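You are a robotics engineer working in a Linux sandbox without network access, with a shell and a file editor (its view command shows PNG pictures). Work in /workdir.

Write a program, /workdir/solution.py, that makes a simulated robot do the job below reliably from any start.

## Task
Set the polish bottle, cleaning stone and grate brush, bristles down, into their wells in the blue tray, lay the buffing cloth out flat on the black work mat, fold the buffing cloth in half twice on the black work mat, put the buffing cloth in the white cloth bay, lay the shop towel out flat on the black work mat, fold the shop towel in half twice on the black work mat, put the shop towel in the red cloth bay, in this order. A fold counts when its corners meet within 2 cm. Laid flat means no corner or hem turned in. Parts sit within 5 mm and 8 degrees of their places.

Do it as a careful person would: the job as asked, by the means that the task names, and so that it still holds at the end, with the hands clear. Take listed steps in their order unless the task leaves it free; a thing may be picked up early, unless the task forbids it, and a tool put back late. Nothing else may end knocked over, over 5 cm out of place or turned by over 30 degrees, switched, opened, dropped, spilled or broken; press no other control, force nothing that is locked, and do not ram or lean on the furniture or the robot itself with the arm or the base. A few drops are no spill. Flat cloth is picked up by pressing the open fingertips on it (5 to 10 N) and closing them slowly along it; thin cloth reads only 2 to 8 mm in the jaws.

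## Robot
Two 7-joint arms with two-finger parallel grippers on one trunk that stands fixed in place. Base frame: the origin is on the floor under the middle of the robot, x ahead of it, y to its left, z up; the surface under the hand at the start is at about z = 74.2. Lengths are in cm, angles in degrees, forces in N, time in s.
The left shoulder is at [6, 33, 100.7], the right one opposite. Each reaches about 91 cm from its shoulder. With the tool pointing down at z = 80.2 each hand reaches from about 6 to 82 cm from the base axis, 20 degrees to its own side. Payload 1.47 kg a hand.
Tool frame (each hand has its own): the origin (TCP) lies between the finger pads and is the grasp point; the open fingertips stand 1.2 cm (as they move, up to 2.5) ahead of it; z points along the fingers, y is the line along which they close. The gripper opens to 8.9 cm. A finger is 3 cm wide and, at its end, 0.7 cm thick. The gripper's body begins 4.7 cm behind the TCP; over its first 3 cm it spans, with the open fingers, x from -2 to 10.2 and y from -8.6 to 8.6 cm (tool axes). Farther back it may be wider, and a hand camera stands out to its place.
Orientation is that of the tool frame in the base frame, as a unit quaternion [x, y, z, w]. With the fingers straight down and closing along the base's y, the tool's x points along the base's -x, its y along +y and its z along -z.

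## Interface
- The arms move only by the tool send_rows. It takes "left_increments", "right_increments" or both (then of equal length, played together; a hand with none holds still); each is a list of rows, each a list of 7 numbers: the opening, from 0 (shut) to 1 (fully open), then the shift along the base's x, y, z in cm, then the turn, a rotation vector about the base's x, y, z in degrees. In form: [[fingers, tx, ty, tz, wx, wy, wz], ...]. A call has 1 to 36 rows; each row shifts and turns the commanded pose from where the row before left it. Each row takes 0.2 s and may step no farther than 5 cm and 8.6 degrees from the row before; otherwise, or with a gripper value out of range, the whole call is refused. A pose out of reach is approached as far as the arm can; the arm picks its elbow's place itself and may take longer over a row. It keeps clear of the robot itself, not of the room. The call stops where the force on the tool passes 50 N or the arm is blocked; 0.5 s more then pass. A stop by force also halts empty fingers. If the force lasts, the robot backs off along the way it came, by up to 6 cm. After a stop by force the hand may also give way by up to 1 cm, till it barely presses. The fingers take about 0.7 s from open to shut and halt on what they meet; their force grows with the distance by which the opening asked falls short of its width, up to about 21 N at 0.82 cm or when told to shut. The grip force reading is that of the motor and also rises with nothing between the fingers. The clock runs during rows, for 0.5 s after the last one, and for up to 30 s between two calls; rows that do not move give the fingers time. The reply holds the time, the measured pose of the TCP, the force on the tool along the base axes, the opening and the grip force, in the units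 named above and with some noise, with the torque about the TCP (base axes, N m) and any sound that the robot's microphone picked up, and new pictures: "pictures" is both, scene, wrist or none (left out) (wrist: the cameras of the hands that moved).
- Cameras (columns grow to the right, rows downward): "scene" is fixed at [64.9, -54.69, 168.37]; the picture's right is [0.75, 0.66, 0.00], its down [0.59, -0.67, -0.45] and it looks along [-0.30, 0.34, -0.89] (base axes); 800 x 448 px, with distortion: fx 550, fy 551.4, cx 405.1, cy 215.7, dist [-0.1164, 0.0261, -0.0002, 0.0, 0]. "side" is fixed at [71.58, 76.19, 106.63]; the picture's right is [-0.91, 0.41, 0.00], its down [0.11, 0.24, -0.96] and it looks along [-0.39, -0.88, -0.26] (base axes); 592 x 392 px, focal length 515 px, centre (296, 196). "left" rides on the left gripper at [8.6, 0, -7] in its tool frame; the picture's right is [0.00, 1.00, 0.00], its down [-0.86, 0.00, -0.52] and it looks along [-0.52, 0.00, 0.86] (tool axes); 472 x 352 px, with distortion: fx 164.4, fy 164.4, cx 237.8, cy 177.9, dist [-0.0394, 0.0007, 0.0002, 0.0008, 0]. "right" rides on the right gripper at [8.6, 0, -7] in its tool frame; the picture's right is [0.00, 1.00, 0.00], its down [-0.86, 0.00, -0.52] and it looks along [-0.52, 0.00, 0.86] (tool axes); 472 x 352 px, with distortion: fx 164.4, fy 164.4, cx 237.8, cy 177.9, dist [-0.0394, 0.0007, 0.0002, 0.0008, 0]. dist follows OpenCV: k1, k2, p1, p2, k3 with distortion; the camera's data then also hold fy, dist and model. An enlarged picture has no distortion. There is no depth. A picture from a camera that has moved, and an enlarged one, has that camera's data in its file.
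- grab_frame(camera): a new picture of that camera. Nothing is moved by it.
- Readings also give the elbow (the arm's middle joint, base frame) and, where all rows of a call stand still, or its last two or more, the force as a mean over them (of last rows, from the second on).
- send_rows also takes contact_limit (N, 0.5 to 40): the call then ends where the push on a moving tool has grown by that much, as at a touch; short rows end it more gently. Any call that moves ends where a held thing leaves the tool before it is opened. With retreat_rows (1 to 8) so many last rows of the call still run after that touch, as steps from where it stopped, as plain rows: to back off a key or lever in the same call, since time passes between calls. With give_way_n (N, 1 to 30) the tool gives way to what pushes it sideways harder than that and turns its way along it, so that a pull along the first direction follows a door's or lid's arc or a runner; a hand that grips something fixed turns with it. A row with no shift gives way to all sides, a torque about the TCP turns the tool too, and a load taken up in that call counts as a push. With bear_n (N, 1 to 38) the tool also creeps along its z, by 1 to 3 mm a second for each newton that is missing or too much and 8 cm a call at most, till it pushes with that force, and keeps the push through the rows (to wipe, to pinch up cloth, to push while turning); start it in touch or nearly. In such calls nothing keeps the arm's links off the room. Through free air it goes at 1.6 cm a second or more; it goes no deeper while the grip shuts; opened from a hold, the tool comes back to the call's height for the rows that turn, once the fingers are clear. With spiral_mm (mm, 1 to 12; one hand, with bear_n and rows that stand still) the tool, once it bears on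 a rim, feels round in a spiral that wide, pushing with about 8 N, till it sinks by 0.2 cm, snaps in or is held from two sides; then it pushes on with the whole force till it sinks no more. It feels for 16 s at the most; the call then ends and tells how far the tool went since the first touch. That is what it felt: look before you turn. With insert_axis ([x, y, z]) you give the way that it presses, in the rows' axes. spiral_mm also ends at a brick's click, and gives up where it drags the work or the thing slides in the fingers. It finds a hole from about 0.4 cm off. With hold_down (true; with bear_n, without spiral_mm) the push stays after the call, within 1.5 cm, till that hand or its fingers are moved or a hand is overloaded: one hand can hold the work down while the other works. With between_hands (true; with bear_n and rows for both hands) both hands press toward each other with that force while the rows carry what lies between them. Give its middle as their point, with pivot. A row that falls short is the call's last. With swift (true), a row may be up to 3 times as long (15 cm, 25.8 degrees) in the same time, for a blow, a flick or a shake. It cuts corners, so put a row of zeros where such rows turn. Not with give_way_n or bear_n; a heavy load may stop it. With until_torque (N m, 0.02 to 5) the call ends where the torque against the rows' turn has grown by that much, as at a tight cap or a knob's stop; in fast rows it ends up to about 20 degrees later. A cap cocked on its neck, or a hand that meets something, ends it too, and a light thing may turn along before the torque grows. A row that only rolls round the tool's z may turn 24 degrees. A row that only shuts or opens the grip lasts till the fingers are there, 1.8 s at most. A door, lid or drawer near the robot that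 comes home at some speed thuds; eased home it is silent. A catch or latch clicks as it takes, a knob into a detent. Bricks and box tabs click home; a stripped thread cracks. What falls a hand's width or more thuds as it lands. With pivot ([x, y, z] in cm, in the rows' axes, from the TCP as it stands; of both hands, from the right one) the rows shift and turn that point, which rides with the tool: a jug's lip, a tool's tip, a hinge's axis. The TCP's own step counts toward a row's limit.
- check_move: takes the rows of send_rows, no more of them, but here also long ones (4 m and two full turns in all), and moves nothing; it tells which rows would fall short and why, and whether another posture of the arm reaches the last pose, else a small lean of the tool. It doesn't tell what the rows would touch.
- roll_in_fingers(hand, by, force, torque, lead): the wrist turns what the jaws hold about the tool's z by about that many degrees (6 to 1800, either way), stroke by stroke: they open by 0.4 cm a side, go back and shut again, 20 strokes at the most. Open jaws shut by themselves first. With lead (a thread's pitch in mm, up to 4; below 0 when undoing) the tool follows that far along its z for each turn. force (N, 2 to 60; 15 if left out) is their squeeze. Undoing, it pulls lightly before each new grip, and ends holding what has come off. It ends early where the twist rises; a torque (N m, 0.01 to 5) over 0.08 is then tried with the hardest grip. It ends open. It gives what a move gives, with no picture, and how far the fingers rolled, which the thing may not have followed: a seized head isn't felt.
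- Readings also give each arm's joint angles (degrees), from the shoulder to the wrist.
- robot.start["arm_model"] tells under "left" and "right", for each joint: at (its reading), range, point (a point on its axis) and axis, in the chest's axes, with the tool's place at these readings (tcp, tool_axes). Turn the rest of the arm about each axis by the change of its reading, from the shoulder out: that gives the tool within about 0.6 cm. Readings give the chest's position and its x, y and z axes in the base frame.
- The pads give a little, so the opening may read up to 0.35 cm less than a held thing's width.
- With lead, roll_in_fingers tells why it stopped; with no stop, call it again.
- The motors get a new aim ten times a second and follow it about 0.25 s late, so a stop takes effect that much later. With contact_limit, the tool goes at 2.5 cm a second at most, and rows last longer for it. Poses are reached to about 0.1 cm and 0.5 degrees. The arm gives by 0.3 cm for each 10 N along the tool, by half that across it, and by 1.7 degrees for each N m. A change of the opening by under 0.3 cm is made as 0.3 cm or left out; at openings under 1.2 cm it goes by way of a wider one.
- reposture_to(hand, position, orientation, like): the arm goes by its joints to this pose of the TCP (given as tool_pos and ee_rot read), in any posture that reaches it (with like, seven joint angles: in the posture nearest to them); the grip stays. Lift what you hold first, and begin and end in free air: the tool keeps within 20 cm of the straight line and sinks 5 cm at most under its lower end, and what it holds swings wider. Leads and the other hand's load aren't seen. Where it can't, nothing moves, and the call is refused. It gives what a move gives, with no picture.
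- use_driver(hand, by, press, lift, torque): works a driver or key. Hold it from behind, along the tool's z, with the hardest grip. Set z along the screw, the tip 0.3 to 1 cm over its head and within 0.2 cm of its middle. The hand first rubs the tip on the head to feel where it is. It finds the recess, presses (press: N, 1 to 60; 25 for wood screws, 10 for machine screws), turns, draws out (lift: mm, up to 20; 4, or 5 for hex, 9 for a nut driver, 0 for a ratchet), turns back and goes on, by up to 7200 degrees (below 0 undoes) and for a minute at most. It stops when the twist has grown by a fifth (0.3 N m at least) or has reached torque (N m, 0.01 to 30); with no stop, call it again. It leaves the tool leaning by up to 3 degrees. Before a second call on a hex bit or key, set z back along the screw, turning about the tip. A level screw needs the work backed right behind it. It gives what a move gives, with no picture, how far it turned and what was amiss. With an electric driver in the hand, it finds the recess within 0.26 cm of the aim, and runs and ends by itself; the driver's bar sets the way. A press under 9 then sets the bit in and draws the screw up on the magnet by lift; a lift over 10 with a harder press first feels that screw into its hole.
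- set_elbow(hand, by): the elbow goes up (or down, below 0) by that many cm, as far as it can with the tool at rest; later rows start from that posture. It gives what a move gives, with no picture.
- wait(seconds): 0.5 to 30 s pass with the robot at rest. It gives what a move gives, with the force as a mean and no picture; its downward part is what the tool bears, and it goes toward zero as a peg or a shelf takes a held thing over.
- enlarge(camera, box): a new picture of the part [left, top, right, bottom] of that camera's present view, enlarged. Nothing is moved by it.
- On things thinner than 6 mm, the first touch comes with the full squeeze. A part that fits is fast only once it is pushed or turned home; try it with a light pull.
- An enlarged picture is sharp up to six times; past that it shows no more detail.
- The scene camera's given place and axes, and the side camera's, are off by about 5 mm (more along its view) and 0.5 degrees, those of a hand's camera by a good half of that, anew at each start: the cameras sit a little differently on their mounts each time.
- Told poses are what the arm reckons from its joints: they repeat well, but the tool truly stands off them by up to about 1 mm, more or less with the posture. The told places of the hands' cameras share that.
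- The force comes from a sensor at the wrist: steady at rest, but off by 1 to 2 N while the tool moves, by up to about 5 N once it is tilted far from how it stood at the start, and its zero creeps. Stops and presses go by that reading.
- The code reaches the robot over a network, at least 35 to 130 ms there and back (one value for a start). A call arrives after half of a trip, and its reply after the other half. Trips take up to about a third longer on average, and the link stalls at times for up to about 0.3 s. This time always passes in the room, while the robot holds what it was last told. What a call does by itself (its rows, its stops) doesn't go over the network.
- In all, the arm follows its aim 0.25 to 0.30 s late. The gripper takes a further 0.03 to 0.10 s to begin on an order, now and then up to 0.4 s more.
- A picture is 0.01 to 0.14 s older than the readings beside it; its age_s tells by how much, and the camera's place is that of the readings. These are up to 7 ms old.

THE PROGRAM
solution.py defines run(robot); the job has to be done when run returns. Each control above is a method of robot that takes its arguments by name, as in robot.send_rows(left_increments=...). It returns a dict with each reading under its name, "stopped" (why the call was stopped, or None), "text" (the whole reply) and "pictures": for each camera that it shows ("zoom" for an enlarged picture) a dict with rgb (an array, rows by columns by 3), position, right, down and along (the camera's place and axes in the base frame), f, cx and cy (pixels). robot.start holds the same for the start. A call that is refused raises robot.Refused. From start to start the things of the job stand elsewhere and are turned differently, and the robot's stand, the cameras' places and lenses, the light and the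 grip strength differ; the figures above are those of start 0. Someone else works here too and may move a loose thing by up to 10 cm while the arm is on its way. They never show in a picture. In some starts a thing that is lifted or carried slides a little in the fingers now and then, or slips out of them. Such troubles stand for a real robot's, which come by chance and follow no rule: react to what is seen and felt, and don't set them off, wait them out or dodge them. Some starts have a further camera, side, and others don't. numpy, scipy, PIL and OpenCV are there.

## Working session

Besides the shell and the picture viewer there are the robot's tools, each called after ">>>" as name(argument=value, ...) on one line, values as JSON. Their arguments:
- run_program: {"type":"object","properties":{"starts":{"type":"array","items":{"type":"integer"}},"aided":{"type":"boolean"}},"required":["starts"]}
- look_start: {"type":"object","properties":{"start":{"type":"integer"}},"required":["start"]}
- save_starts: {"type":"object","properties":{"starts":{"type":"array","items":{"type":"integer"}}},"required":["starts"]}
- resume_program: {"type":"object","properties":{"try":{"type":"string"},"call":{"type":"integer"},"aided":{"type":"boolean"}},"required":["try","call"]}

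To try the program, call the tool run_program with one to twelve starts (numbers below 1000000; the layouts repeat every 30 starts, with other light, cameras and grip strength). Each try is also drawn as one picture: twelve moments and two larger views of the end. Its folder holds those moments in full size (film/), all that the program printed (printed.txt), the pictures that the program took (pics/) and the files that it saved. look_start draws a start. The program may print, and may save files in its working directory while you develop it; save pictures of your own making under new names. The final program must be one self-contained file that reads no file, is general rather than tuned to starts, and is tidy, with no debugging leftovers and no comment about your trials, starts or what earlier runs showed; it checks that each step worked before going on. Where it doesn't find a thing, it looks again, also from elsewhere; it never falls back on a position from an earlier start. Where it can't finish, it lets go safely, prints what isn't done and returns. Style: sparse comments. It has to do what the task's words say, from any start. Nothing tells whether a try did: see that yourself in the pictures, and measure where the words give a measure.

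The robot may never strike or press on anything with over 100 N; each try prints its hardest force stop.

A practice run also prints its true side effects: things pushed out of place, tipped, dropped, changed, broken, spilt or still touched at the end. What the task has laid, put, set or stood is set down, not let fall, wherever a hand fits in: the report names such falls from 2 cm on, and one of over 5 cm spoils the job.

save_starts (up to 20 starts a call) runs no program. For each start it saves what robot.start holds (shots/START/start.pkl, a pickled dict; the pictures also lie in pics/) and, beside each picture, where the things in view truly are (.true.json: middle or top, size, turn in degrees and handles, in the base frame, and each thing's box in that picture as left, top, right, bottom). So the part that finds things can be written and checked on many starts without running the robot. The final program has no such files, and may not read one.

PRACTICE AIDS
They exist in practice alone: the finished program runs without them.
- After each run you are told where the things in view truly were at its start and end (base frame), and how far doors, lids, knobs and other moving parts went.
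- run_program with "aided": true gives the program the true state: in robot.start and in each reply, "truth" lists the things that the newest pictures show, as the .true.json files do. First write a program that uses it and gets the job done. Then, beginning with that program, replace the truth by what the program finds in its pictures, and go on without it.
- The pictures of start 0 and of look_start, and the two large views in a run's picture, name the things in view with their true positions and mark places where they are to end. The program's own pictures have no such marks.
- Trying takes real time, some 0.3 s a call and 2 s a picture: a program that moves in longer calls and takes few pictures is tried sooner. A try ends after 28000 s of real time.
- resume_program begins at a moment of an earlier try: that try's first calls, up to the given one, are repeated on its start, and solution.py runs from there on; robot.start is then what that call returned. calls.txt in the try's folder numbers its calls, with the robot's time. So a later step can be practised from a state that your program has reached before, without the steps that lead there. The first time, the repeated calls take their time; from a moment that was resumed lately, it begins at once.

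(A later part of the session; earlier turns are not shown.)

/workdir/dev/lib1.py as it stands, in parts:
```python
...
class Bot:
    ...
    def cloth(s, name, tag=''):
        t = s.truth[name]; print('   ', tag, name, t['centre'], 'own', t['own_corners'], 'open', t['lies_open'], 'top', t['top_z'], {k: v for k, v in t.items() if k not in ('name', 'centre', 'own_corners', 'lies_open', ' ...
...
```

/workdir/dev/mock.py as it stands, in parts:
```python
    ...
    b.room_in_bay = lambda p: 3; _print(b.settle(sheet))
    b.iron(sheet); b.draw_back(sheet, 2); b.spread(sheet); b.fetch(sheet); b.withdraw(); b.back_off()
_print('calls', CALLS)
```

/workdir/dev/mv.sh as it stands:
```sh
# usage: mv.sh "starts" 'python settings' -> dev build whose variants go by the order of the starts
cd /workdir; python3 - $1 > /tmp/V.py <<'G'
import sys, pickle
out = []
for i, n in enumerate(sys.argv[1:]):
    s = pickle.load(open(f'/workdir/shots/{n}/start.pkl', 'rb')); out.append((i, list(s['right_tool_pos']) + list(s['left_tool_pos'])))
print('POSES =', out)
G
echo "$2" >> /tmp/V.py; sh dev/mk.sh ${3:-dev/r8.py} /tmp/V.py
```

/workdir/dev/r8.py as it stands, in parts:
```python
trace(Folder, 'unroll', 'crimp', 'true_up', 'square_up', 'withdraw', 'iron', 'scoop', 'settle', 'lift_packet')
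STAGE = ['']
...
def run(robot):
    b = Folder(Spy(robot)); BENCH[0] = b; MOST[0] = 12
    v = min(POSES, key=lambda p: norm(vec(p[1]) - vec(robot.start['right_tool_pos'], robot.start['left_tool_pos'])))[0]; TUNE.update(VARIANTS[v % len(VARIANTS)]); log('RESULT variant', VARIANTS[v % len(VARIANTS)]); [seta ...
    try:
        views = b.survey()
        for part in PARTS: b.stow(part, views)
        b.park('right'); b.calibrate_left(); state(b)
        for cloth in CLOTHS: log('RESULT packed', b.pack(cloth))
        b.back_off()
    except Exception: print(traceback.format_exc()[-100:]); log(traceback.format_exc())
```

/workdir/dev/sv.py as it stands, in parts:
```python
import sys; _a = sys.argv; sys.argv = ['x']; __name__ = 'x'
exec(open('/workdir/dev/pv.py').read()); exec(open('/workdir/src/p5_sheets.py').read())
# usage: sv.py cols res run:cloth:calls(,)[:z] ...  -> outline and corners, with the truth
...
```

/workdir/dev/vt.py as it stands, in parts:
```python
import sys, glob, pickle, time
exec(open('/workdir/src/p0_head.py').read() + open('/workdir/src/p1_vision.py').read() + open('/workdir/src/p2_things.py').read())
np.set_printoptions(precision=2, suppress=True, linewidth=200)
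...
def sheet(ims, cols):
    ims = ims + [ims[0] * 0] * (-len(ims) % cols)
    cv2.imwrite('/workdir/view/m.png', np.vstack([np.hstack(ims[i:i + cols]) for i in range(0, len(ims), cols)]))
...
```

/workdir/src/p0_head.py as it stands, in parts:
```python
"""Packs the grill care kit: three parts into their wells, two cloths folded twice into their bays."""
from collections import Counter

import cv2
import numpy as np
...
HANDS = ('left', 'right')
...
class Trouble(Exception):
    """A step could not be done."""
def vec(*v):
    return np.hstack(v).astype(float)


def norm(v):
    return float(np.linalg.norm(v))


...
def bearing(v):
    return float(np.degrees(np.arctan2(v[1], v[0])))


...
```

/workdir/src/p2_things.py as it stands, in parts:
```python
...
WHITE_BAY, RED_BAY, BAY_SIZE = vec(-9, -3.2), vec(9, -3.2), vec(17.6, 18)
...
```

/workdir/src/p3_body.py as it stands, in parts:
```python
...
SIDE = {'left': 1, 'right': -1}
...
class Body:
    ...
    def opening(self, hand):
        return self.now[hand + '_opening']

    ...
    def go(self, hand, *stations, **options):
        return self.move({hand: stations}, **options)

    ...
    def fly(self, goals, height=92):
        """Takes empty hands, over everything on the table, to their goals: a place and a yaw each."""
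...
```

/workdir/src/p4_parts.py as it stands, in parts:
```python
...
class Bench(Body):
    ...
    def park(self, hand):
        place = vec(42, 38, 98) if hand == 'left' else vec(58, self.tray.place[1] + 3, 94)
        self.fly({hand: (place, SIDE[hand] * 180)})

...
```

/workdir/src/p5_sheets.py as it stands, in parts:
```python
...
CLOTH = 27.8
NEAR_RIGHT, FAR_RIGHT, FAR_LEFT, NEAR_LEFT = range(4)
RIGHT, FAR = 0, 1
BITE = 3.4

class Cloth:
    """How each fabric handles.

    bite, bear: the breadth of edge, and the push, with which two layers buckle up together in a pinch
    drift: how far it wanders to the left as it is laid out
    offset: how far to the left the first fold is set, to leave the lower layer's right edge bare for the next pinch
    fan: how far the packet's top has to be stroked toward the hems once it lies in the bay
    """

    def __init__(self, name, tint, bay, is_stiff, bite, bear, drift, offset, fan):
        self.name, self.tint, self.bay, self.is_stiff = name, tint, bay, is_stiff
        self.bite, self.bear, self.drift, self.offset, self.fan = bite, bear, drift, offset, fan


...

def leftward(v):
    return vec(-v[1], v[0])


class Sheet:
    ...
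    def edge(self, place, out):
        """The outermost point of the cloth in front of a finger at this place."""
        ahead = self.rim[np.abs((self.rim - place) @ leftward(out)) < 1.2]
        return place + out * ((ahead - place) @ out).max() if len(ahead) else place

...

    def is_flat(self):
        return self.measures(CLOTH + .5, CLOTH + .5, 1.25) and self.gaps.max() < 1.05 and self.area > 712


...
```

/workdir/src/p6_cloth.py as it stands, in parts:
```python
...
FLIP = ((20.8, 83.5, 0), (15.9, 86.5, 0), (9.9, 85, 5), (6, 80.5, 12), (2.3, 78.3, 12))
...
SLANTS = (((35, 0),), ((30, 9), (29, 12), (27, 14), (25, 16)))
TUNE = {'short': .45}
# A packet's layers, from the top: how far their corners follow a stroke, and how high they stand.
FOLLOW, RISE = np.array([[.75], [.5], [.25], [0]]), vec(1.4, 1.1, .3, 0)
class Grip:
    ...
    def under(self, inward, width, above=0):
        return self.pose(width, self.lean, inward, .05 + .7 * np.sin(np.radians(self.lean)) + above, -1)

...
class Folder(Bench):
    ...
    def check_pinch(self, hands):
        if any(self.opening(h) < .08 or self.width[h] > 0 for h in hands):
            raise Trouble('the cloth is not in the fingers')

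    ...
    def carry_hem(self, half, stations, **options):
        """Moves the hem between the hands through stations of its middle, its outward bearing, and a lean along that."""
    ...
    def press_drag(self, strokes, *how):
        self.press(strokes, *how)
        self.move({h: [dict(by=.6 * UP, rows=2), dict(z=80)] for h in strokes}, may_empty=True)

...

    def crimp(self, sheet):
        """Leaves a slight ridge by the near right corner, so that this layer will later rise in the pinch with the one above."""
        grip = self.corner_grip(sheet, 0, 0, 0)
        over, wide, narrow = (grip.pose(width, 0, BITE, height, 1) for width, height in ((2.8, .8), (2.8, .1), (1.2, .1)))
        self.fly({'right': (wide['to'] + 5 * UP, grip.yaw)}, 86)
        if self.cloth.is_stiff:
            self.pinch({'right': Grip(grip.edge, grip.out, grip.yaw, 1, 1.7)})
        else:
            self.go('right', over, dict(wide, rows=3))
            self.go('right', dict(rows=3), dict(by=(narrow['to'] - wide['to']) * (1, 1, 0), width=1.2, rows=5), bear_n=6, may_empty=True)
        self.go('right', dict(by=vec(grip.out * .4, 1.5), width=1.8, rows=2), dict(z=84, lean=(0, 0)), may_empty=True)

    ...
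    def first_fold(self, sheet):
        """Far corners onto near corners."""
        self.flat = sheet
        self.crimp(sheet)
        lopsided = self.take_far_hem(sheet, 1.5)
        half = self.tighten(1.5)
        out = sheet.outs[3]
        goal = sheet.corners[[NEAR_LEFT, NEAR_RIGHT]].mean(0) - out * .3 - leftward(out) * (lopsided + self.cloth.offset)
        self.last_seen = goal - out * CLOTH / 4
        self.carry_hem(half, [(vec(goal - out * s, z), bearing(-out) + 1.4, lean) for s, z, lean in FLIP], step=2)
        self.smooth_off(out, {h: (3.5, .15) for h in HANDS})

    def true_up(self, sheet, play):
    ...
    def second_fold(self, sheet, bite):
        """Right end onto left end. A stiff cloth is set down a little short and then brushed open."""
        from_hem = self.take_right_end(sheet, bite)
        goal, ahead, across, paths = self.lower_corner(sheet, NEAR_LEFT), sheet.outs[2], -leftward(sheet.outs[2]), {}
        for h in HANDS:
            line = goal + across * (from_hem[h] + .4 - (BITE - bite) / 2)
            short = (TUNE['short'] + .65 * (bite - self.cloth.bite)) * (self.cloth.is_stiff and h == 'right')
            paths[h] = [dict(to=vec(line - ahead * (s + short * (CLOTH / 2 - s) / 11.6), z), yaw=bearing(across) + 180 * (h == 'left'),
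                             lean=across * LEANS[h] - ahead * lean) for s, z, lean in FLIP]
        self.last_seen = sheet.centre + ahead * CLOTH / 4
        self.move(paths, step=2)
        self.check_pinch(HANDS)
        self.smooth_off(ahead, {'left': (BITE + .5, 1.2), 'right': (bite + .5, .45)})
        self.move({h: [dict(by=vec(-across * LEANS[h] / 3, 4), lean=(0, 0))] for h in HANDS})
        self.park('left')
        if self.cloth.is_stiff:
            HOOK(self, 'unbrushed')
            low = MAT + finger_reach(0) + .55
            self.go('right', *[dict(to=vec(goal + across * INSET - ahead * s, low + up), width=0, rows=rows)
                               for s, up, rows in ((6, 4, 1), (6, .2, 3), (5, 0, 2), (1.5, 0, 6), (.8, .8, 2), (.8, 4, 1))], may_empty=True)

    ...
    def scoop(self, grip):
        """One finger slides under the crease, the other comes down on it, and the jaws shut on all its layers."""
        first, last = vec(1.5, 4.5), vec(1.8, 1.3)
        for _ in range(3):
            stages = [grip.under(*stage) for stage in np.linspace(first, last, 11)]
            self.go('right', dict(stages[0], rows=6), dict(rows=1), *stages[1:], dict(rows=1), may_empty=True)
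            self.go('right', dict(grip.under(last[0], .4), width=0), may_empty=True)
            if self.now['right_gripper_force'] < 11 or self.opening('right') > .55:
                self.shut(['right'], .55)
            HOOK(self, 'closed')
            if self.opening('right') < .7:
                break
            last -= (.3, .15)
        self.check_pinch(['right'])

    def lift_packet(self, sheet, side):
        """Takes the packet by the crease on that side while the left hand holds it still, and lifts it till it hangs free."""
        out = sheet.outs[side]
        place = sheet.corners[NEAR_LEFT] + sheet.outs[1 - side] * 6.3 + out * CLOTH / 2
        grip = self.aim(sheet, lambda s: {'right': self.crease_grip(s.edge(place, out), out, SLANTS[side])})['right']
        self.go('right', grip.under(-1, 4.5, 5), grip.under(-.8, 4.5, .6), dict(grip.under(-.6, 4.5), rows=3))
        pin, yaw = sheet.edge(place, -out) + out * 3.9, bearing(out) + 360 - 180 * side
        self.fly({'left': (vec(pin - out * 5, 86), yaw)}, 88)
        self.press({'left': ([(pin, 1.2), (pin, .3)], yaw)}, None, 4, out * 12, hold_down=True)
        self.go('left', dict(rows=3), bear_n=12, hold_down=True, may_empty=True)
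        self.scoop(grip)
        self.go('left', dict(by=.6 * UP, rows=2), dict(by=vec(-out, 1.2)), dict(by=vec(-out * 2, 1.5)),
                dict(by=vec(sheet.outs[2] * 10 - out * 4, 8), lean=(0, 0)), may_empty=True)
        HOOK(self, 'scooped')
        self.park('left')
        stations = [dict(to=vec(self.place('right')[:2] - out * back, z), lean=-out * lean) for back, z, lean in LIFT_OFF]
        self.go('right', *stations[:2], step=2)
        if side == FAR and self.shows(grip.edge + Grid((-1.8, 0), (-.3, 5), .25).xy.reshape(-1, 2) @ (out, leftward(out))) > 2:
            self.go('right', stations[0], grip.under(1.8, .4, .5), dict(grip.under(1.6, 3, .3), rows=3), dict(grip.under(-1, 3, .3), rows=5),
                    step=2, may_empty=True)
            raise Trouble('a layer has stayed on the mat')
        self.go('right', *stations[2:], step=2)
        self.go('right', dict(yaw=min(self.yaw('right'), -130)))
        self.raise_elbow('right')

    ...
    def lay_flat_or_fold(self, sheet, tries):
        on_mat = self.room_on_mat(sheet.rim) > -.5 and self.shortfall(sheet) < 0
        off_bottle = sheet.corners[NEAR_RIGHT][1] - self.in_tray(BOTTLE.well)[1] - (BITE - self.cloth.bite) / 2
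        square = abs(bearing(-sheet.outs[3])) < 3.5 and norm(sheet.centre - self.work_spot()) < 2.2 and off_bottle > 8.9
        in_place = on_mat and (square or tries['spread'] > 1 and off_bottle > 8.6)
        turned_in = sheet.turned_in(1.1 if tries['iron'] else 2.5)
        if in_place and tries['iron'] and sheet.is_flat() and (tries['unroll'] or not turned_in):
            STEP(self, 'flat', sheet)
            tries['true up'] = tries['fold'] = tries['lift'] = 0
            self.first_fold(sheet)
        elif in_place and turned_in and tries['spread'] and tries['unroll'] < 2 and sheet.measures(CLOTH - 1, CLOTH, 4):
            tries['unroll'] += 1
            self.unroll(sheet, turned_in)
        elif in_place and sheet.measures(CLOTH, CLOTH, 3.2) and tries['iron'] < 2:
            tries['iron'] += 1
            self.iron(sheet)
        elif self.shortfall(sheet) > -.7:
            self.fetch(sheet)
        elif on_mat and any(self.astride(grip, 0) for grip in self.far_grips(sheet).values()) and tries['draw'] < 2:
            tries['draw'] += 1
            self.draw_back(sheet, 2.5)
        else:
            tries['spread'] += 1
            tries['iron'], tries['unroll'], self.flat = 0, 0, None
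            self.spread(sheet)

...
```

```bash
cd /workdir; for r in 115 116 117; do for d in runs/${r}_*; do grep "RESULT yellow \(fold2\|scooped\|over\|bay\)" $d/log.txt | awk -v d=$d '{ if ($3=="fold2") printf "\n%s", substr(d,6); if ($3!="fold2") printf " %s %s %s", substr($3,1,2), $8, $10 }'; done; done | grep over\\\|ov | cut -c1-220
```

```text
115_start0 sc [[-0.3,-0.7,1.3],[-1.0,0.2,0.8],[0.5,-0.3,0.1]] 1.7 ov [[2.9,0.7,1.0],[1.6,1.1,-1.4],[0.5,-0.1,1.4]] 3.2 ba [[1.6,1.1,-0.6],[-0.5,-0.2,0.4],[1.4,-0.6,-0.5]] 2.7
115_start1 sc [[0.6,-0.3,1.4],[-0.8,0.9,0.8],[0.2,0.0,0.1]] 1.9 ov [[2.7,1.1,1.3],[1.9,0.7,-1.5],[0.5,-0.1,0.9]] 3.2 ba [[1.4,-0.5,-0.5],[-0.7,-0.5,0.6],[0.7,-0.5,-0.4]] 2.4
115_start10 sc [[0.3,-0.4,1.3],[-0.6,0.3,0.8],[0.3,-0.4,0.1]] 1.4 ov [[2.2,1.1,1.1],[1.7,1.0,-1.1],[0.5,0.4,0.9]] 2.7 ba [[1.3,-0.1,-0.2],[-1.0,0.1,-0.1],[0.9,-0.1,0.0]] 2.3
115_start11 sc [[1.0,-0.7,1.3],[0.2,0.5,0.6],[-0.3,-0.7,0.1]] 1.8 ov [[4.2,2.1,2.5],[4.2,3.0,0.7],[0.5,0.5,1.2]] 5.3 ba [[2.3,1.8,-0.1],[2.0,3.5,0.3],[1.3,0.0,0.0]] 4.0
115_start14 sc [[0.1,-0.7,1.3],[-1.4,-0.5,0.8],[0.0,-0.3,0.3]] 1.7 ov [[2.6,0.3,1.2],[1.4,1.2,-1.1],[0.5,-0.1,1.0]] 2.9 ba [[1.3,-0.9,-0.1],[-0.9,0.4,0.1],[0.8,-0.4,-0.1]] 2.6
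115_start15 sc [[-0.4,-1.3,1.4],[-1.2,-0.2,1.1],[0.4,-0.2,0.1]] 2.0 ov [[1.0,3.9,-0.4],[0.8,3.9,-1.9],[0.7,-0.5,1.3]] 5.4 ba [[0.4,4.2,-1.5],[-0.6,3.4,1.4],[1.1,-0.8,-1.5]] 5.4
115_start2 sc [[0.9,-0.3,1.2],[-0.3,0.1,0.9],[0.6,-0.1,0.1]] 1.5 ov [[1.9,0.2,1.8],[1.6,1.2,-0.6],[0.9,0.2,1.0]] 2.6 ba [[1.9,-1.0,0.0],[-0.6,0.3,0.0],[1.0,-0.4,0.0]] 2.8
115_start25 sc [[1.4,-0.2,1.2],[0.1,0.5,1.1],[0.4,-0.5,0.1]] 1.9 ov [[2.0,1.2,2.2],[1.4,2.2,-0.3],[0.6,0.2,1.3]] 3.2 ba [[2.2,0.2,0.0],[-0.3,1.6,0.1],[1.2,-0.2,0.0]] 2.9
115_start3 sc [[-0.7,-0.4,1.8],[-1.0,0.2,0.5],[-0.1,-0.7,0.0]] 2.0 ov [[3.0,1.9,0.1],[1.8,0.7,-1.1],[1.1,0.9,0.5]] 3.6 ba [[1.8,1.0,-0.1],[0.7,-2.2,0.3],[1.7,-1.1,0.3]] 3.4
115_start5 sc [[1.7,-0.3,1.3],[-0.3,0.4,1.0],[0.5,-0.4,0.2]] 2.2 ov [[1.4,-0.1,1.9],[1.1,0.4,-0.6],[0.1,0.2,0.9]] 2.6 ba [[2.4,-1.6,-0.3],[-0.1,-0.8,-0.3],[1.1,-0.3,0.0]] 2.9
115_start9 sc [[0.8,-1.1,1.4],[-0.5,0.4,0.9],[-0.2,-0.7,0.1]] 2.0 ov [[2.7,2.9,2.4],[1.5,0.6,-0.5],[0.2,0.4,0.7]] 4.6 ba [[2.7,0.3,-0.3],[0.0,-0.8,0.1],[0.8,-0.2,0.1]] 2.9
116_start0 sc [[-0.9,-0.8,1.4],[-1.0,0.5,0.9],[0.1,-0.6,0.1]] 1.8 ov [[3.8,2.8,-1.0],[3.8,2.5,-2.5],[1.8,0.7,0.8]] 5.2 ba [[1.1,5.9,-0.2],[-1.4,0.1,0.6],[0.9,-0.1,0.0]] 6.4
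116_start1 sc [[0.9,-0.5,1.2],[-0.7,-0.2,1.0],[0.3,-0.4,0.1]] 1.6 ov [[-2.9,-5.0,8.2],[-5.1,-5.4,5.2],[-2.7,0.4,0.3]] 10.0 ba [[-4.7,-0.3,2.4],[-8.1,1.1,2.7],[-2.8,4.1,0.1]] 8.6
116_start10 sc [[1.3,-0.5,1.3],[-0.6,0.3,1.1],[0.1,-0.2,0.1]] 2.1 ov [[3.0,2.9,2.1],[3.0,1.9,-1.0],[0.6,0.0,1.0]] 4.7 ba [[2.4,1.5,-0.2],[-0.8,-0.3,-0.1],[0.9,-0.6,-0.2]] 3.7
116_start11 sc [[0.4,-0.6,1.1],[-0.7,-0.4,1.0],[0.4,-0.2,0.1]] 1.4 ov [[1.1,2.5,1.4],[1.0,1.7,-0.1],[0.1,-0.1,1.0]] 3.1 ba [[2.1,0.2,0.0],[0.5,-0.4,0.0],[1.2,-0.8,0.1]] 2.1
116_start14 sc [[0.0,-1.1,1.4],[-0.4,0.1,1.1],[0.5,-0.3,0.2]] 1.8 ov [[1.4,1.8,0.9],[0.8,2.9,-1.1],[0.5,0.2,1.2]] 3.6 ba [[1.5,0.4,0.0],[-0.5,2.0,0.0],[1.1,-0.4,0.0]] 2.9
116_start15 sc [[-0.4,-1.1,1.4],[-0.6,0.2,1.0],[-0.2,-0.6,0.1]] 1.8 ov [[2.1,1.3,0.4],[1.0,-0.6,0.2],[0.2,0.3,0.5]] 2.5 ba [[0.8,-0.2,-0.2],[0.8,-1.8,-0.2],[0.9,-0.1,0.2]] 2.0
116_start2 sc [[1.4,-0.2,1.3],[0.3,0.8,0.8],[0.5,-0.1,0.1]] 1.9 ov [[1.3,2.0,1.6],[1.3,-0.5,0.8],[0.3,0.2,1.1]] 2.9 ba [[1.3,2.1,-0.2],[1.1,-0.9,-0.2],[1.1,-0.1,0.1]] 3.0
116_start3 sc [[1.4,-0.7,1.3],[-0.1,-0.2,1.0],[0.3,0.0,0.2]] 2.0 ov [[2.1,2.6,2.2],[1.4,1.2,-0.3],[0.1,-1.0,1.2]] 4.2 ba [[2.7,0.6,-0.2],[0.3,-1.3,-0.2],[1.6,-2.3,-0.2]] 3.1
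116_start7 sc [[-0.3,0.1,1.1],[-0.3,0.6,0.8],[1.2,-0.2,0.1]] 1.8 ov [[3.2,-0.1,0.4],[1.8,-1.4,0.5],[1.0,-0.2,2.6]] 3.2 ba [[1.1,-1.4,-0.2],[1.9,-3.1,-0.2],[3.0,-0.8,0.3]] 3.6
116_start8 sc [[0.7,-0.6,1.2],[-0.7,-0.4,1.0],[0.6,-0.3,0.1]] 1.6 ov [[1.9,2.6,0.5],[0.7,4.2,-1.6],[0.2,0.1,1.2]] 5.0 ba [[1.2,0.8,0.0],[-0.2,2.9,1.4],[1.4,-0.6,0.0]] 4.1
116_start9 sc [[0.7,-0.8,1.3],[-0.9,-0.2,1.0],[0.4,-0.2,0.1]] 1.7 ov [[2.4,0.9,2.1],[1.4,0.9,0.0],[0.4,-0.1,1.2]] 3.3 ba [[2.5,-1.4,-0.3],[0.5,-1.1,-0.2],[1.4,-1.4,0.1]] 2.9
117_start0 sc [[1.2,-0.4,0.6],[0.0,0.9,0.8],[0.1,-0.3,0.1]] 1.8 ov [[5.2,2.7,1.9],[1.2,-1.3,1.1],[0.6,0.2,0.9]] 6.2 ba [[1.1,2.2,-0.1],[1.3,-2.2,0.0],[0.9,-0.1,0.2]] 4.4
117_start1 sc [[1.2,-0.7,1.3],[0.0,0.4,0.9],[0.5,-0.2,0.1]] 1.9 ov [[1.8,1.3,2.3],[1.2,2.0,0.2],[0.4,-0.2,1.4]] 3.2 ba [[2.4,-0.6,-0.5],[0.4,1.0,-0.5],[1.2,-0.7,-0.5]] 2.6
117_start10 sc [[0.0,-0.7,1.2],[-0.4,0.2,0.9],[-0.1,-0.5,0.1]] 1.4 ov [[2.4,1.1,2.6],[1.5,0.4,0.9],[0.6,0.1,0.8]] 3.7 ba [[3.0,-1.6,-0.5],[1.4,-1.6,-0.4],[0.8,-1.0,-0.2]] 3.4
117_start11 sc [[1.4,-0.6,1.5],[1.3,1.1,0.9],[0.3,-0.3,0.3]] 2.1 ov [[2.3,1.2,1.7],[0.8,-0.9,1.5],[0.1,-0.2,1.1]] 3.1 ba [[2.0,-1.1,0.0],[2.0,-2.9,0.0],[1.2,-1.3,0.0]] 3.5
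117_start14 sc [[-0.2,-0.7,1.4],[-0.6,0.6,1.1],[-0.2,-0.3,0.2]] 1.6 ov [[0.0,6.1,-0.6],[-0.3,5.6,-2.0],[1.3,0.1,1.2]] 6.6 ba [[0.0,5.6,0.0],[-0.8,4.6,1.1],[1.6,-1.0,0.0]] 6.8
117_start15 sc [[0.0,-0.8,1.4],[-0.8,0.2,1.0],[-0.2,-0.3,0.1]] 1.6 ov [[2.4,1.7,1.7],[1.6,1.3,-0.1],[0.8,-0.5,1.3]] 3.4 ba [[1.7,0.2,-0.1],[0.0,0.3,0.0],[1.1,-1.1,0.0]] 1.8
117_start2 sc [[1.9,-0.7,1.3],[0.3,0.5,1.0],[0.1,-0.4,0.1]] 2.4 ov [[3.0,1.9,3.0],[1.8,0.8,0.6],[0.5,0.2,1.2]] 4.6 ba [[3.0,0.5,-0.1],[0.7,0.0,0.0],[1.2,-0.1,0.0]] 3.0
117_start3 sc [[1.2,-0.3,1.3],[-0.1,0.0,1.1],[0.4,0.1,0.3]] 1.8 ov [[2.3,2.2,2.1],[2.3,2.5,-0.1],[0.8,0.9,0.9]] 3.8 ba [[2.8,-1.0,-0.1],[0.7,-1.0,0.0],[1.4,-1.5,0.1]] 3.0
117_start4 sc [[-0.3,-0.8,1.7],[-0.3,1.1,1.1],[0.0,-0.5,0.1]] 2.0 ov [[4.0,4.5,0.0],[3.5,2.6,-1.9],[0.7,0.2,1.0]] 6.0 ba [[0.2,1.8,-2.3],[-0.9,0.3,0.7],[0.8,-0.5,-0.2]] 3.5
117_start7 sc [[1.1,0.1,1.1],[-0.1,0.6,1.0],[0.6,-0.3,0.0]] 1.6 ov [[1.3,2.0,1.8],[1.3,1.5,-0.1],[0.3,0.2,1.0]] 3.0 ba [[2.0,0.0,-0.1],[0.4,0.0,0.0],[1.1,-0.2,0.1]] 2.0
117_start8 sc [[0.8,-0.5,1.4],[0.3,1.0,0.7],[0.1,-0.6,0.1]] 1.7 ov [[1.0,2.5,1.6],[0.3,0.9,0.6],[0.2,0.7,0.7]] 3.1 ba [[1.4,3.6,0.0],[0.4,-0.4,0.0],[1.0,-0.3,0.1]] 4.1
117_start9 sc [[0.1,-0.6,1.3],[-0.7,-0.2,0.9],[0.0,-0.6,0.1]] 1.4 ov [[0.8,1.0,1.5],[1.0,1.2,-0.9],[-0.1,0.4,0.9]] 2.4 ba [[2.1,-0.2,-0.3],[-0.3,0.3,0.0],[1.2,0.1,-0.2]] 2.5
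```

```bash
cd /workdir; cp src/p6_cloth.py dev/p6_117.py; cp src/p5_sheets.py dev/p5_117.py; python3 - <<'E'
def sub(s, a, b):
    assert s.count(a) == 1, (s.count(a), a)
    return s.replace(a, b)
p = 'src/p5_sheets.py'; s = open(p).read()
a = s.index('class Cloth:'); b = s.index('def leftward')
s = s[:a] + '''@dataclass(eq=False)
class Cloth:
    """A cloth, and the allowances for how its fabric handles."""
    name: str
    tint: str
    bay: np.ndarray
    is_stiff: bool
    drift: float  # how far it wanders to the left as it is laid out
    trims: tuple  # where the first fold sets the right and the left corner, away from the robot and to the left of the lower ones
    bite: float  # the breadth of edge with which two layers buckle up together in a pinch
    bear: float  # the push for that pinch
    setback: float  # how far from the lower hems the second fold sets the upper ones
    packed: float  # the least opening of the jaws on all layers of a crease
    fan: float  # how far the packet's top has to be stroked along the tray once it lies in the bay


CLOTHS = (Cloth('buffing cloth', 'yellow', WHITE_BAY, False, 1, ((1.4, 0), (-.4, 0)), BITE, 6, -.4, .22, -1.3),
          Cloth('shop towel', 'green', RED_BAY, True, .1, ((.6, 1.2), (0, .6)), 2.7, 10, 0, .28, 1.3))


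''' + s[b:]
s = sub(s, '''    def is_flat(self):''', '''    def bow(self):
        """How far the near hem lags behind the line between its corners, and where."""
        marks, out = np.linspace(self.corners[NEAR_RIGHT], self.corners[NEAR_LEFT], 11)[3:-3], self.outs[3]
        return max((((mark - self.edge(mark, out)) @ out, self.edge(mark, out)) for mark in marks), key=lambda found: found[0])

    def is_flat(self):''')
open(p, 'w').write(s)
p = 'src/p0_head.py'; s = open(p).read()
s = sub(s, "from collections import Counter\n", "from collections import Counter\nfrom dataclasses import dataclass\n")
open(p, 'w').write(s)
p = 'src/p6_cloth.py'; s = open(p).read()
s = sub(s, '''        out = sheet.outs[3]
        goal = sheet.corners[[NEAR_LEFT, NEAR_RIGHT]].mean(0) - out * .3 - leftward(out) * (lopsided + self.cloth.offset)
        self.last_seen = goal - out * CLOTH / 4
        self.carry_hem(half, [(vec(goal - out * s, z), bearing(-out) + 1.4, lean) for s, z, lean in FLIP], step=2)
''', '''        out = sheet.outs[3]
        right, left = (np.array(self.cloth.trims) + [(0, lopsided - half), (0, lopsided + half)]) @ (-out, leftward(-out))
        goal = sheet.corners[[NEAR_LEFT, NEAR_RIGHT]].mean(0) + (right + left) / 2
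        self.last_seen = goal - out * CLOTH / 4
        self.carry_hem(norm(left - right) / 2, [(vec(goal - out * s, z), bearing(left - right) - 90, lean) for s, z, lean in FLIP], step=2)
''')
s = sub(s, "(from_hem[h] + .4 - (BITE - bite) / 2)", "(from_hem[h] + self.cloth.setback - (bite < self.cloth.bite) * 0)")
s = sub(s, " - (bite < self.cloth.bite) * 0)", ")")
s = sub(s, '''    def crimp(self, sheet):''', '''    def draw_out(self, sheet):
        """Draws the slack out of the near hem where it lags most."""
        (lag, edge), out = sheet.bow(), sheet.outs[3]
        hand, spot = HANDS[edge[1] < sheet.centre[1]], edge - 1.3 * out
        yaw = 90 + 180 * SIDE[hand] + bearing(-out)
        self.fly({hand: (vec(spot, 80), yaw)}, 80)
        self.press_drag({hand: ([(spot, .15)], yaw)}, {hand: out * (lag - .3)})

    def crimp(self, sheet):''')
s = sub(s, '''        if in_place and tries['iron'] and sheet.is_flat() and (tries['unroll'] or not turned_in):
''', '''        is_ironed = in_place and tries['iron'] and sheet.is_flat() and (tries['unroll'] or not turned_in)
        if is_ironed and sheet.bow()[0] > 1.45 and tries['hem'] < 2:
            tries['hem'] += 1
            self.draw_out(sheet)
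        elif is_ironed:
''')
s = sub(s, "tries['iron'], tries['unroll'], self.flat = 0, 0, None", "tries['iron'], tries['unroll'], tries['hem'], self.flat = 0, 0, 0, None")
s = sub(s, "hand, spot = HANDS[edge[1] < sheet.centre[1]], edge - 1.3 * out", "hand, spot = 'left' if edge[1] > sheet.centre[1] else 'right', edge - 1.3 * out")
s = sub(s, '''            last -= (.3, .15)
        self.check_pinch(['right'])
''', '''            last -= (.3, .15)

    def unhook(self, grip):
        self.go('right', dict(grip.under(1.6, 3, .2), rows=3), dict(grip.under(-1, 3, .2), rows=5), may_empty=True)
''')
s = sub(s, '''        self.scoop(grip)
''', '''        self.scoop(grip)
        is_held = self.opening('right') > (self.cloth.packed if side == FAR else .08)
        if not is_held:
            self.unhook(grip)
''')
s = sub(s, '''        self.park('left')
        stations = ''', '''        self.park('left')
        if not is_held:
            raise Trouble('not all layers of the crease are in the fingers')
        stations = ''')
s = sub(s, '''            self.go('right', stations[0], grip.under(1.8, .4, .5), dict(grip.under(1.6, 3, .3), rows=3), dict(grip.under(-1, 3, .3), rows=5),
                    step=2, may_empty=True)
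''', '''            self.go('right', stations[0], dict(grip.under(1.8, .4, .5), width=0), step=2, may_empty=True)
            self.unhook(grip)
''')
s = sub(s, "TUNE['short'] + .65", ".45 + .65")
s = sub(s, "TUNE = {'short': .45}\n", "")
open(p, 'w').write(s)
E
sed -i "s/TUNE.update(VARIANTS\[v % len(VARIANTS)\]); //; s/; \[setattr(CLOTHS\[1\], k, TUNE\[k\]) for k in ('bite', 'bear', 'offset') if k in TUNE\]/; [setattr(CLOTHS[k[0] == 'g'], k[2:], x) for k, x in VARIANTS[v % len(VARIANTS)].items()]/; s/'unroll', 'crimp'/'unroll', 'draw_out', 'unhook', 'crimp'/" dev/r8.py; cat dev/seq.sh; grep -n "setback\|TUNE" src/p6_cloth.py dev/r8.py dev/dbg.py
sed -i "s/b.iron(sheet); /b.iron(sheet); b.draw_out(sheet); /" dev/mock.py
sh dev/mv.sh "0 1 2 3 5 6 8 9 12 13 16 17" "VARIANTS=[dict(g_trims=((.6,1.2),(0,.6))), dict(g_trims=((.6,1.3),(0,.1)))]"; python3 dev/mock.py 2>&1 | tail -4
```

```text
for d in /workdir/runs/$1_start*; do echo -n "$(basename $d): "; grep -E "^(spread|iron|fetch|first_fold|second_fold|put_away|withdraw|unroll|pack|settle)|PRINT" $d/log.txt | awk '/^spread/{printf "S"; next} /^unroll/{printf "u";next} /^settle/{printf "s";next} /^iron/{printf "i";next} /^fetch/{printf "f";next} /^first/{printf "1";next} /^second/{printf "2";next} /^put/{printf "P";next} /^withdraw/{printf "w";next} /^pack/{printf " | ";next} /PRINT/{printf "!"}'; echo; done
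src/p6_cloth.py:348:            line = goal + across * (from_hem[h] + self.cloth.setback)
True
2.121320343559642
None
calls [340]
```

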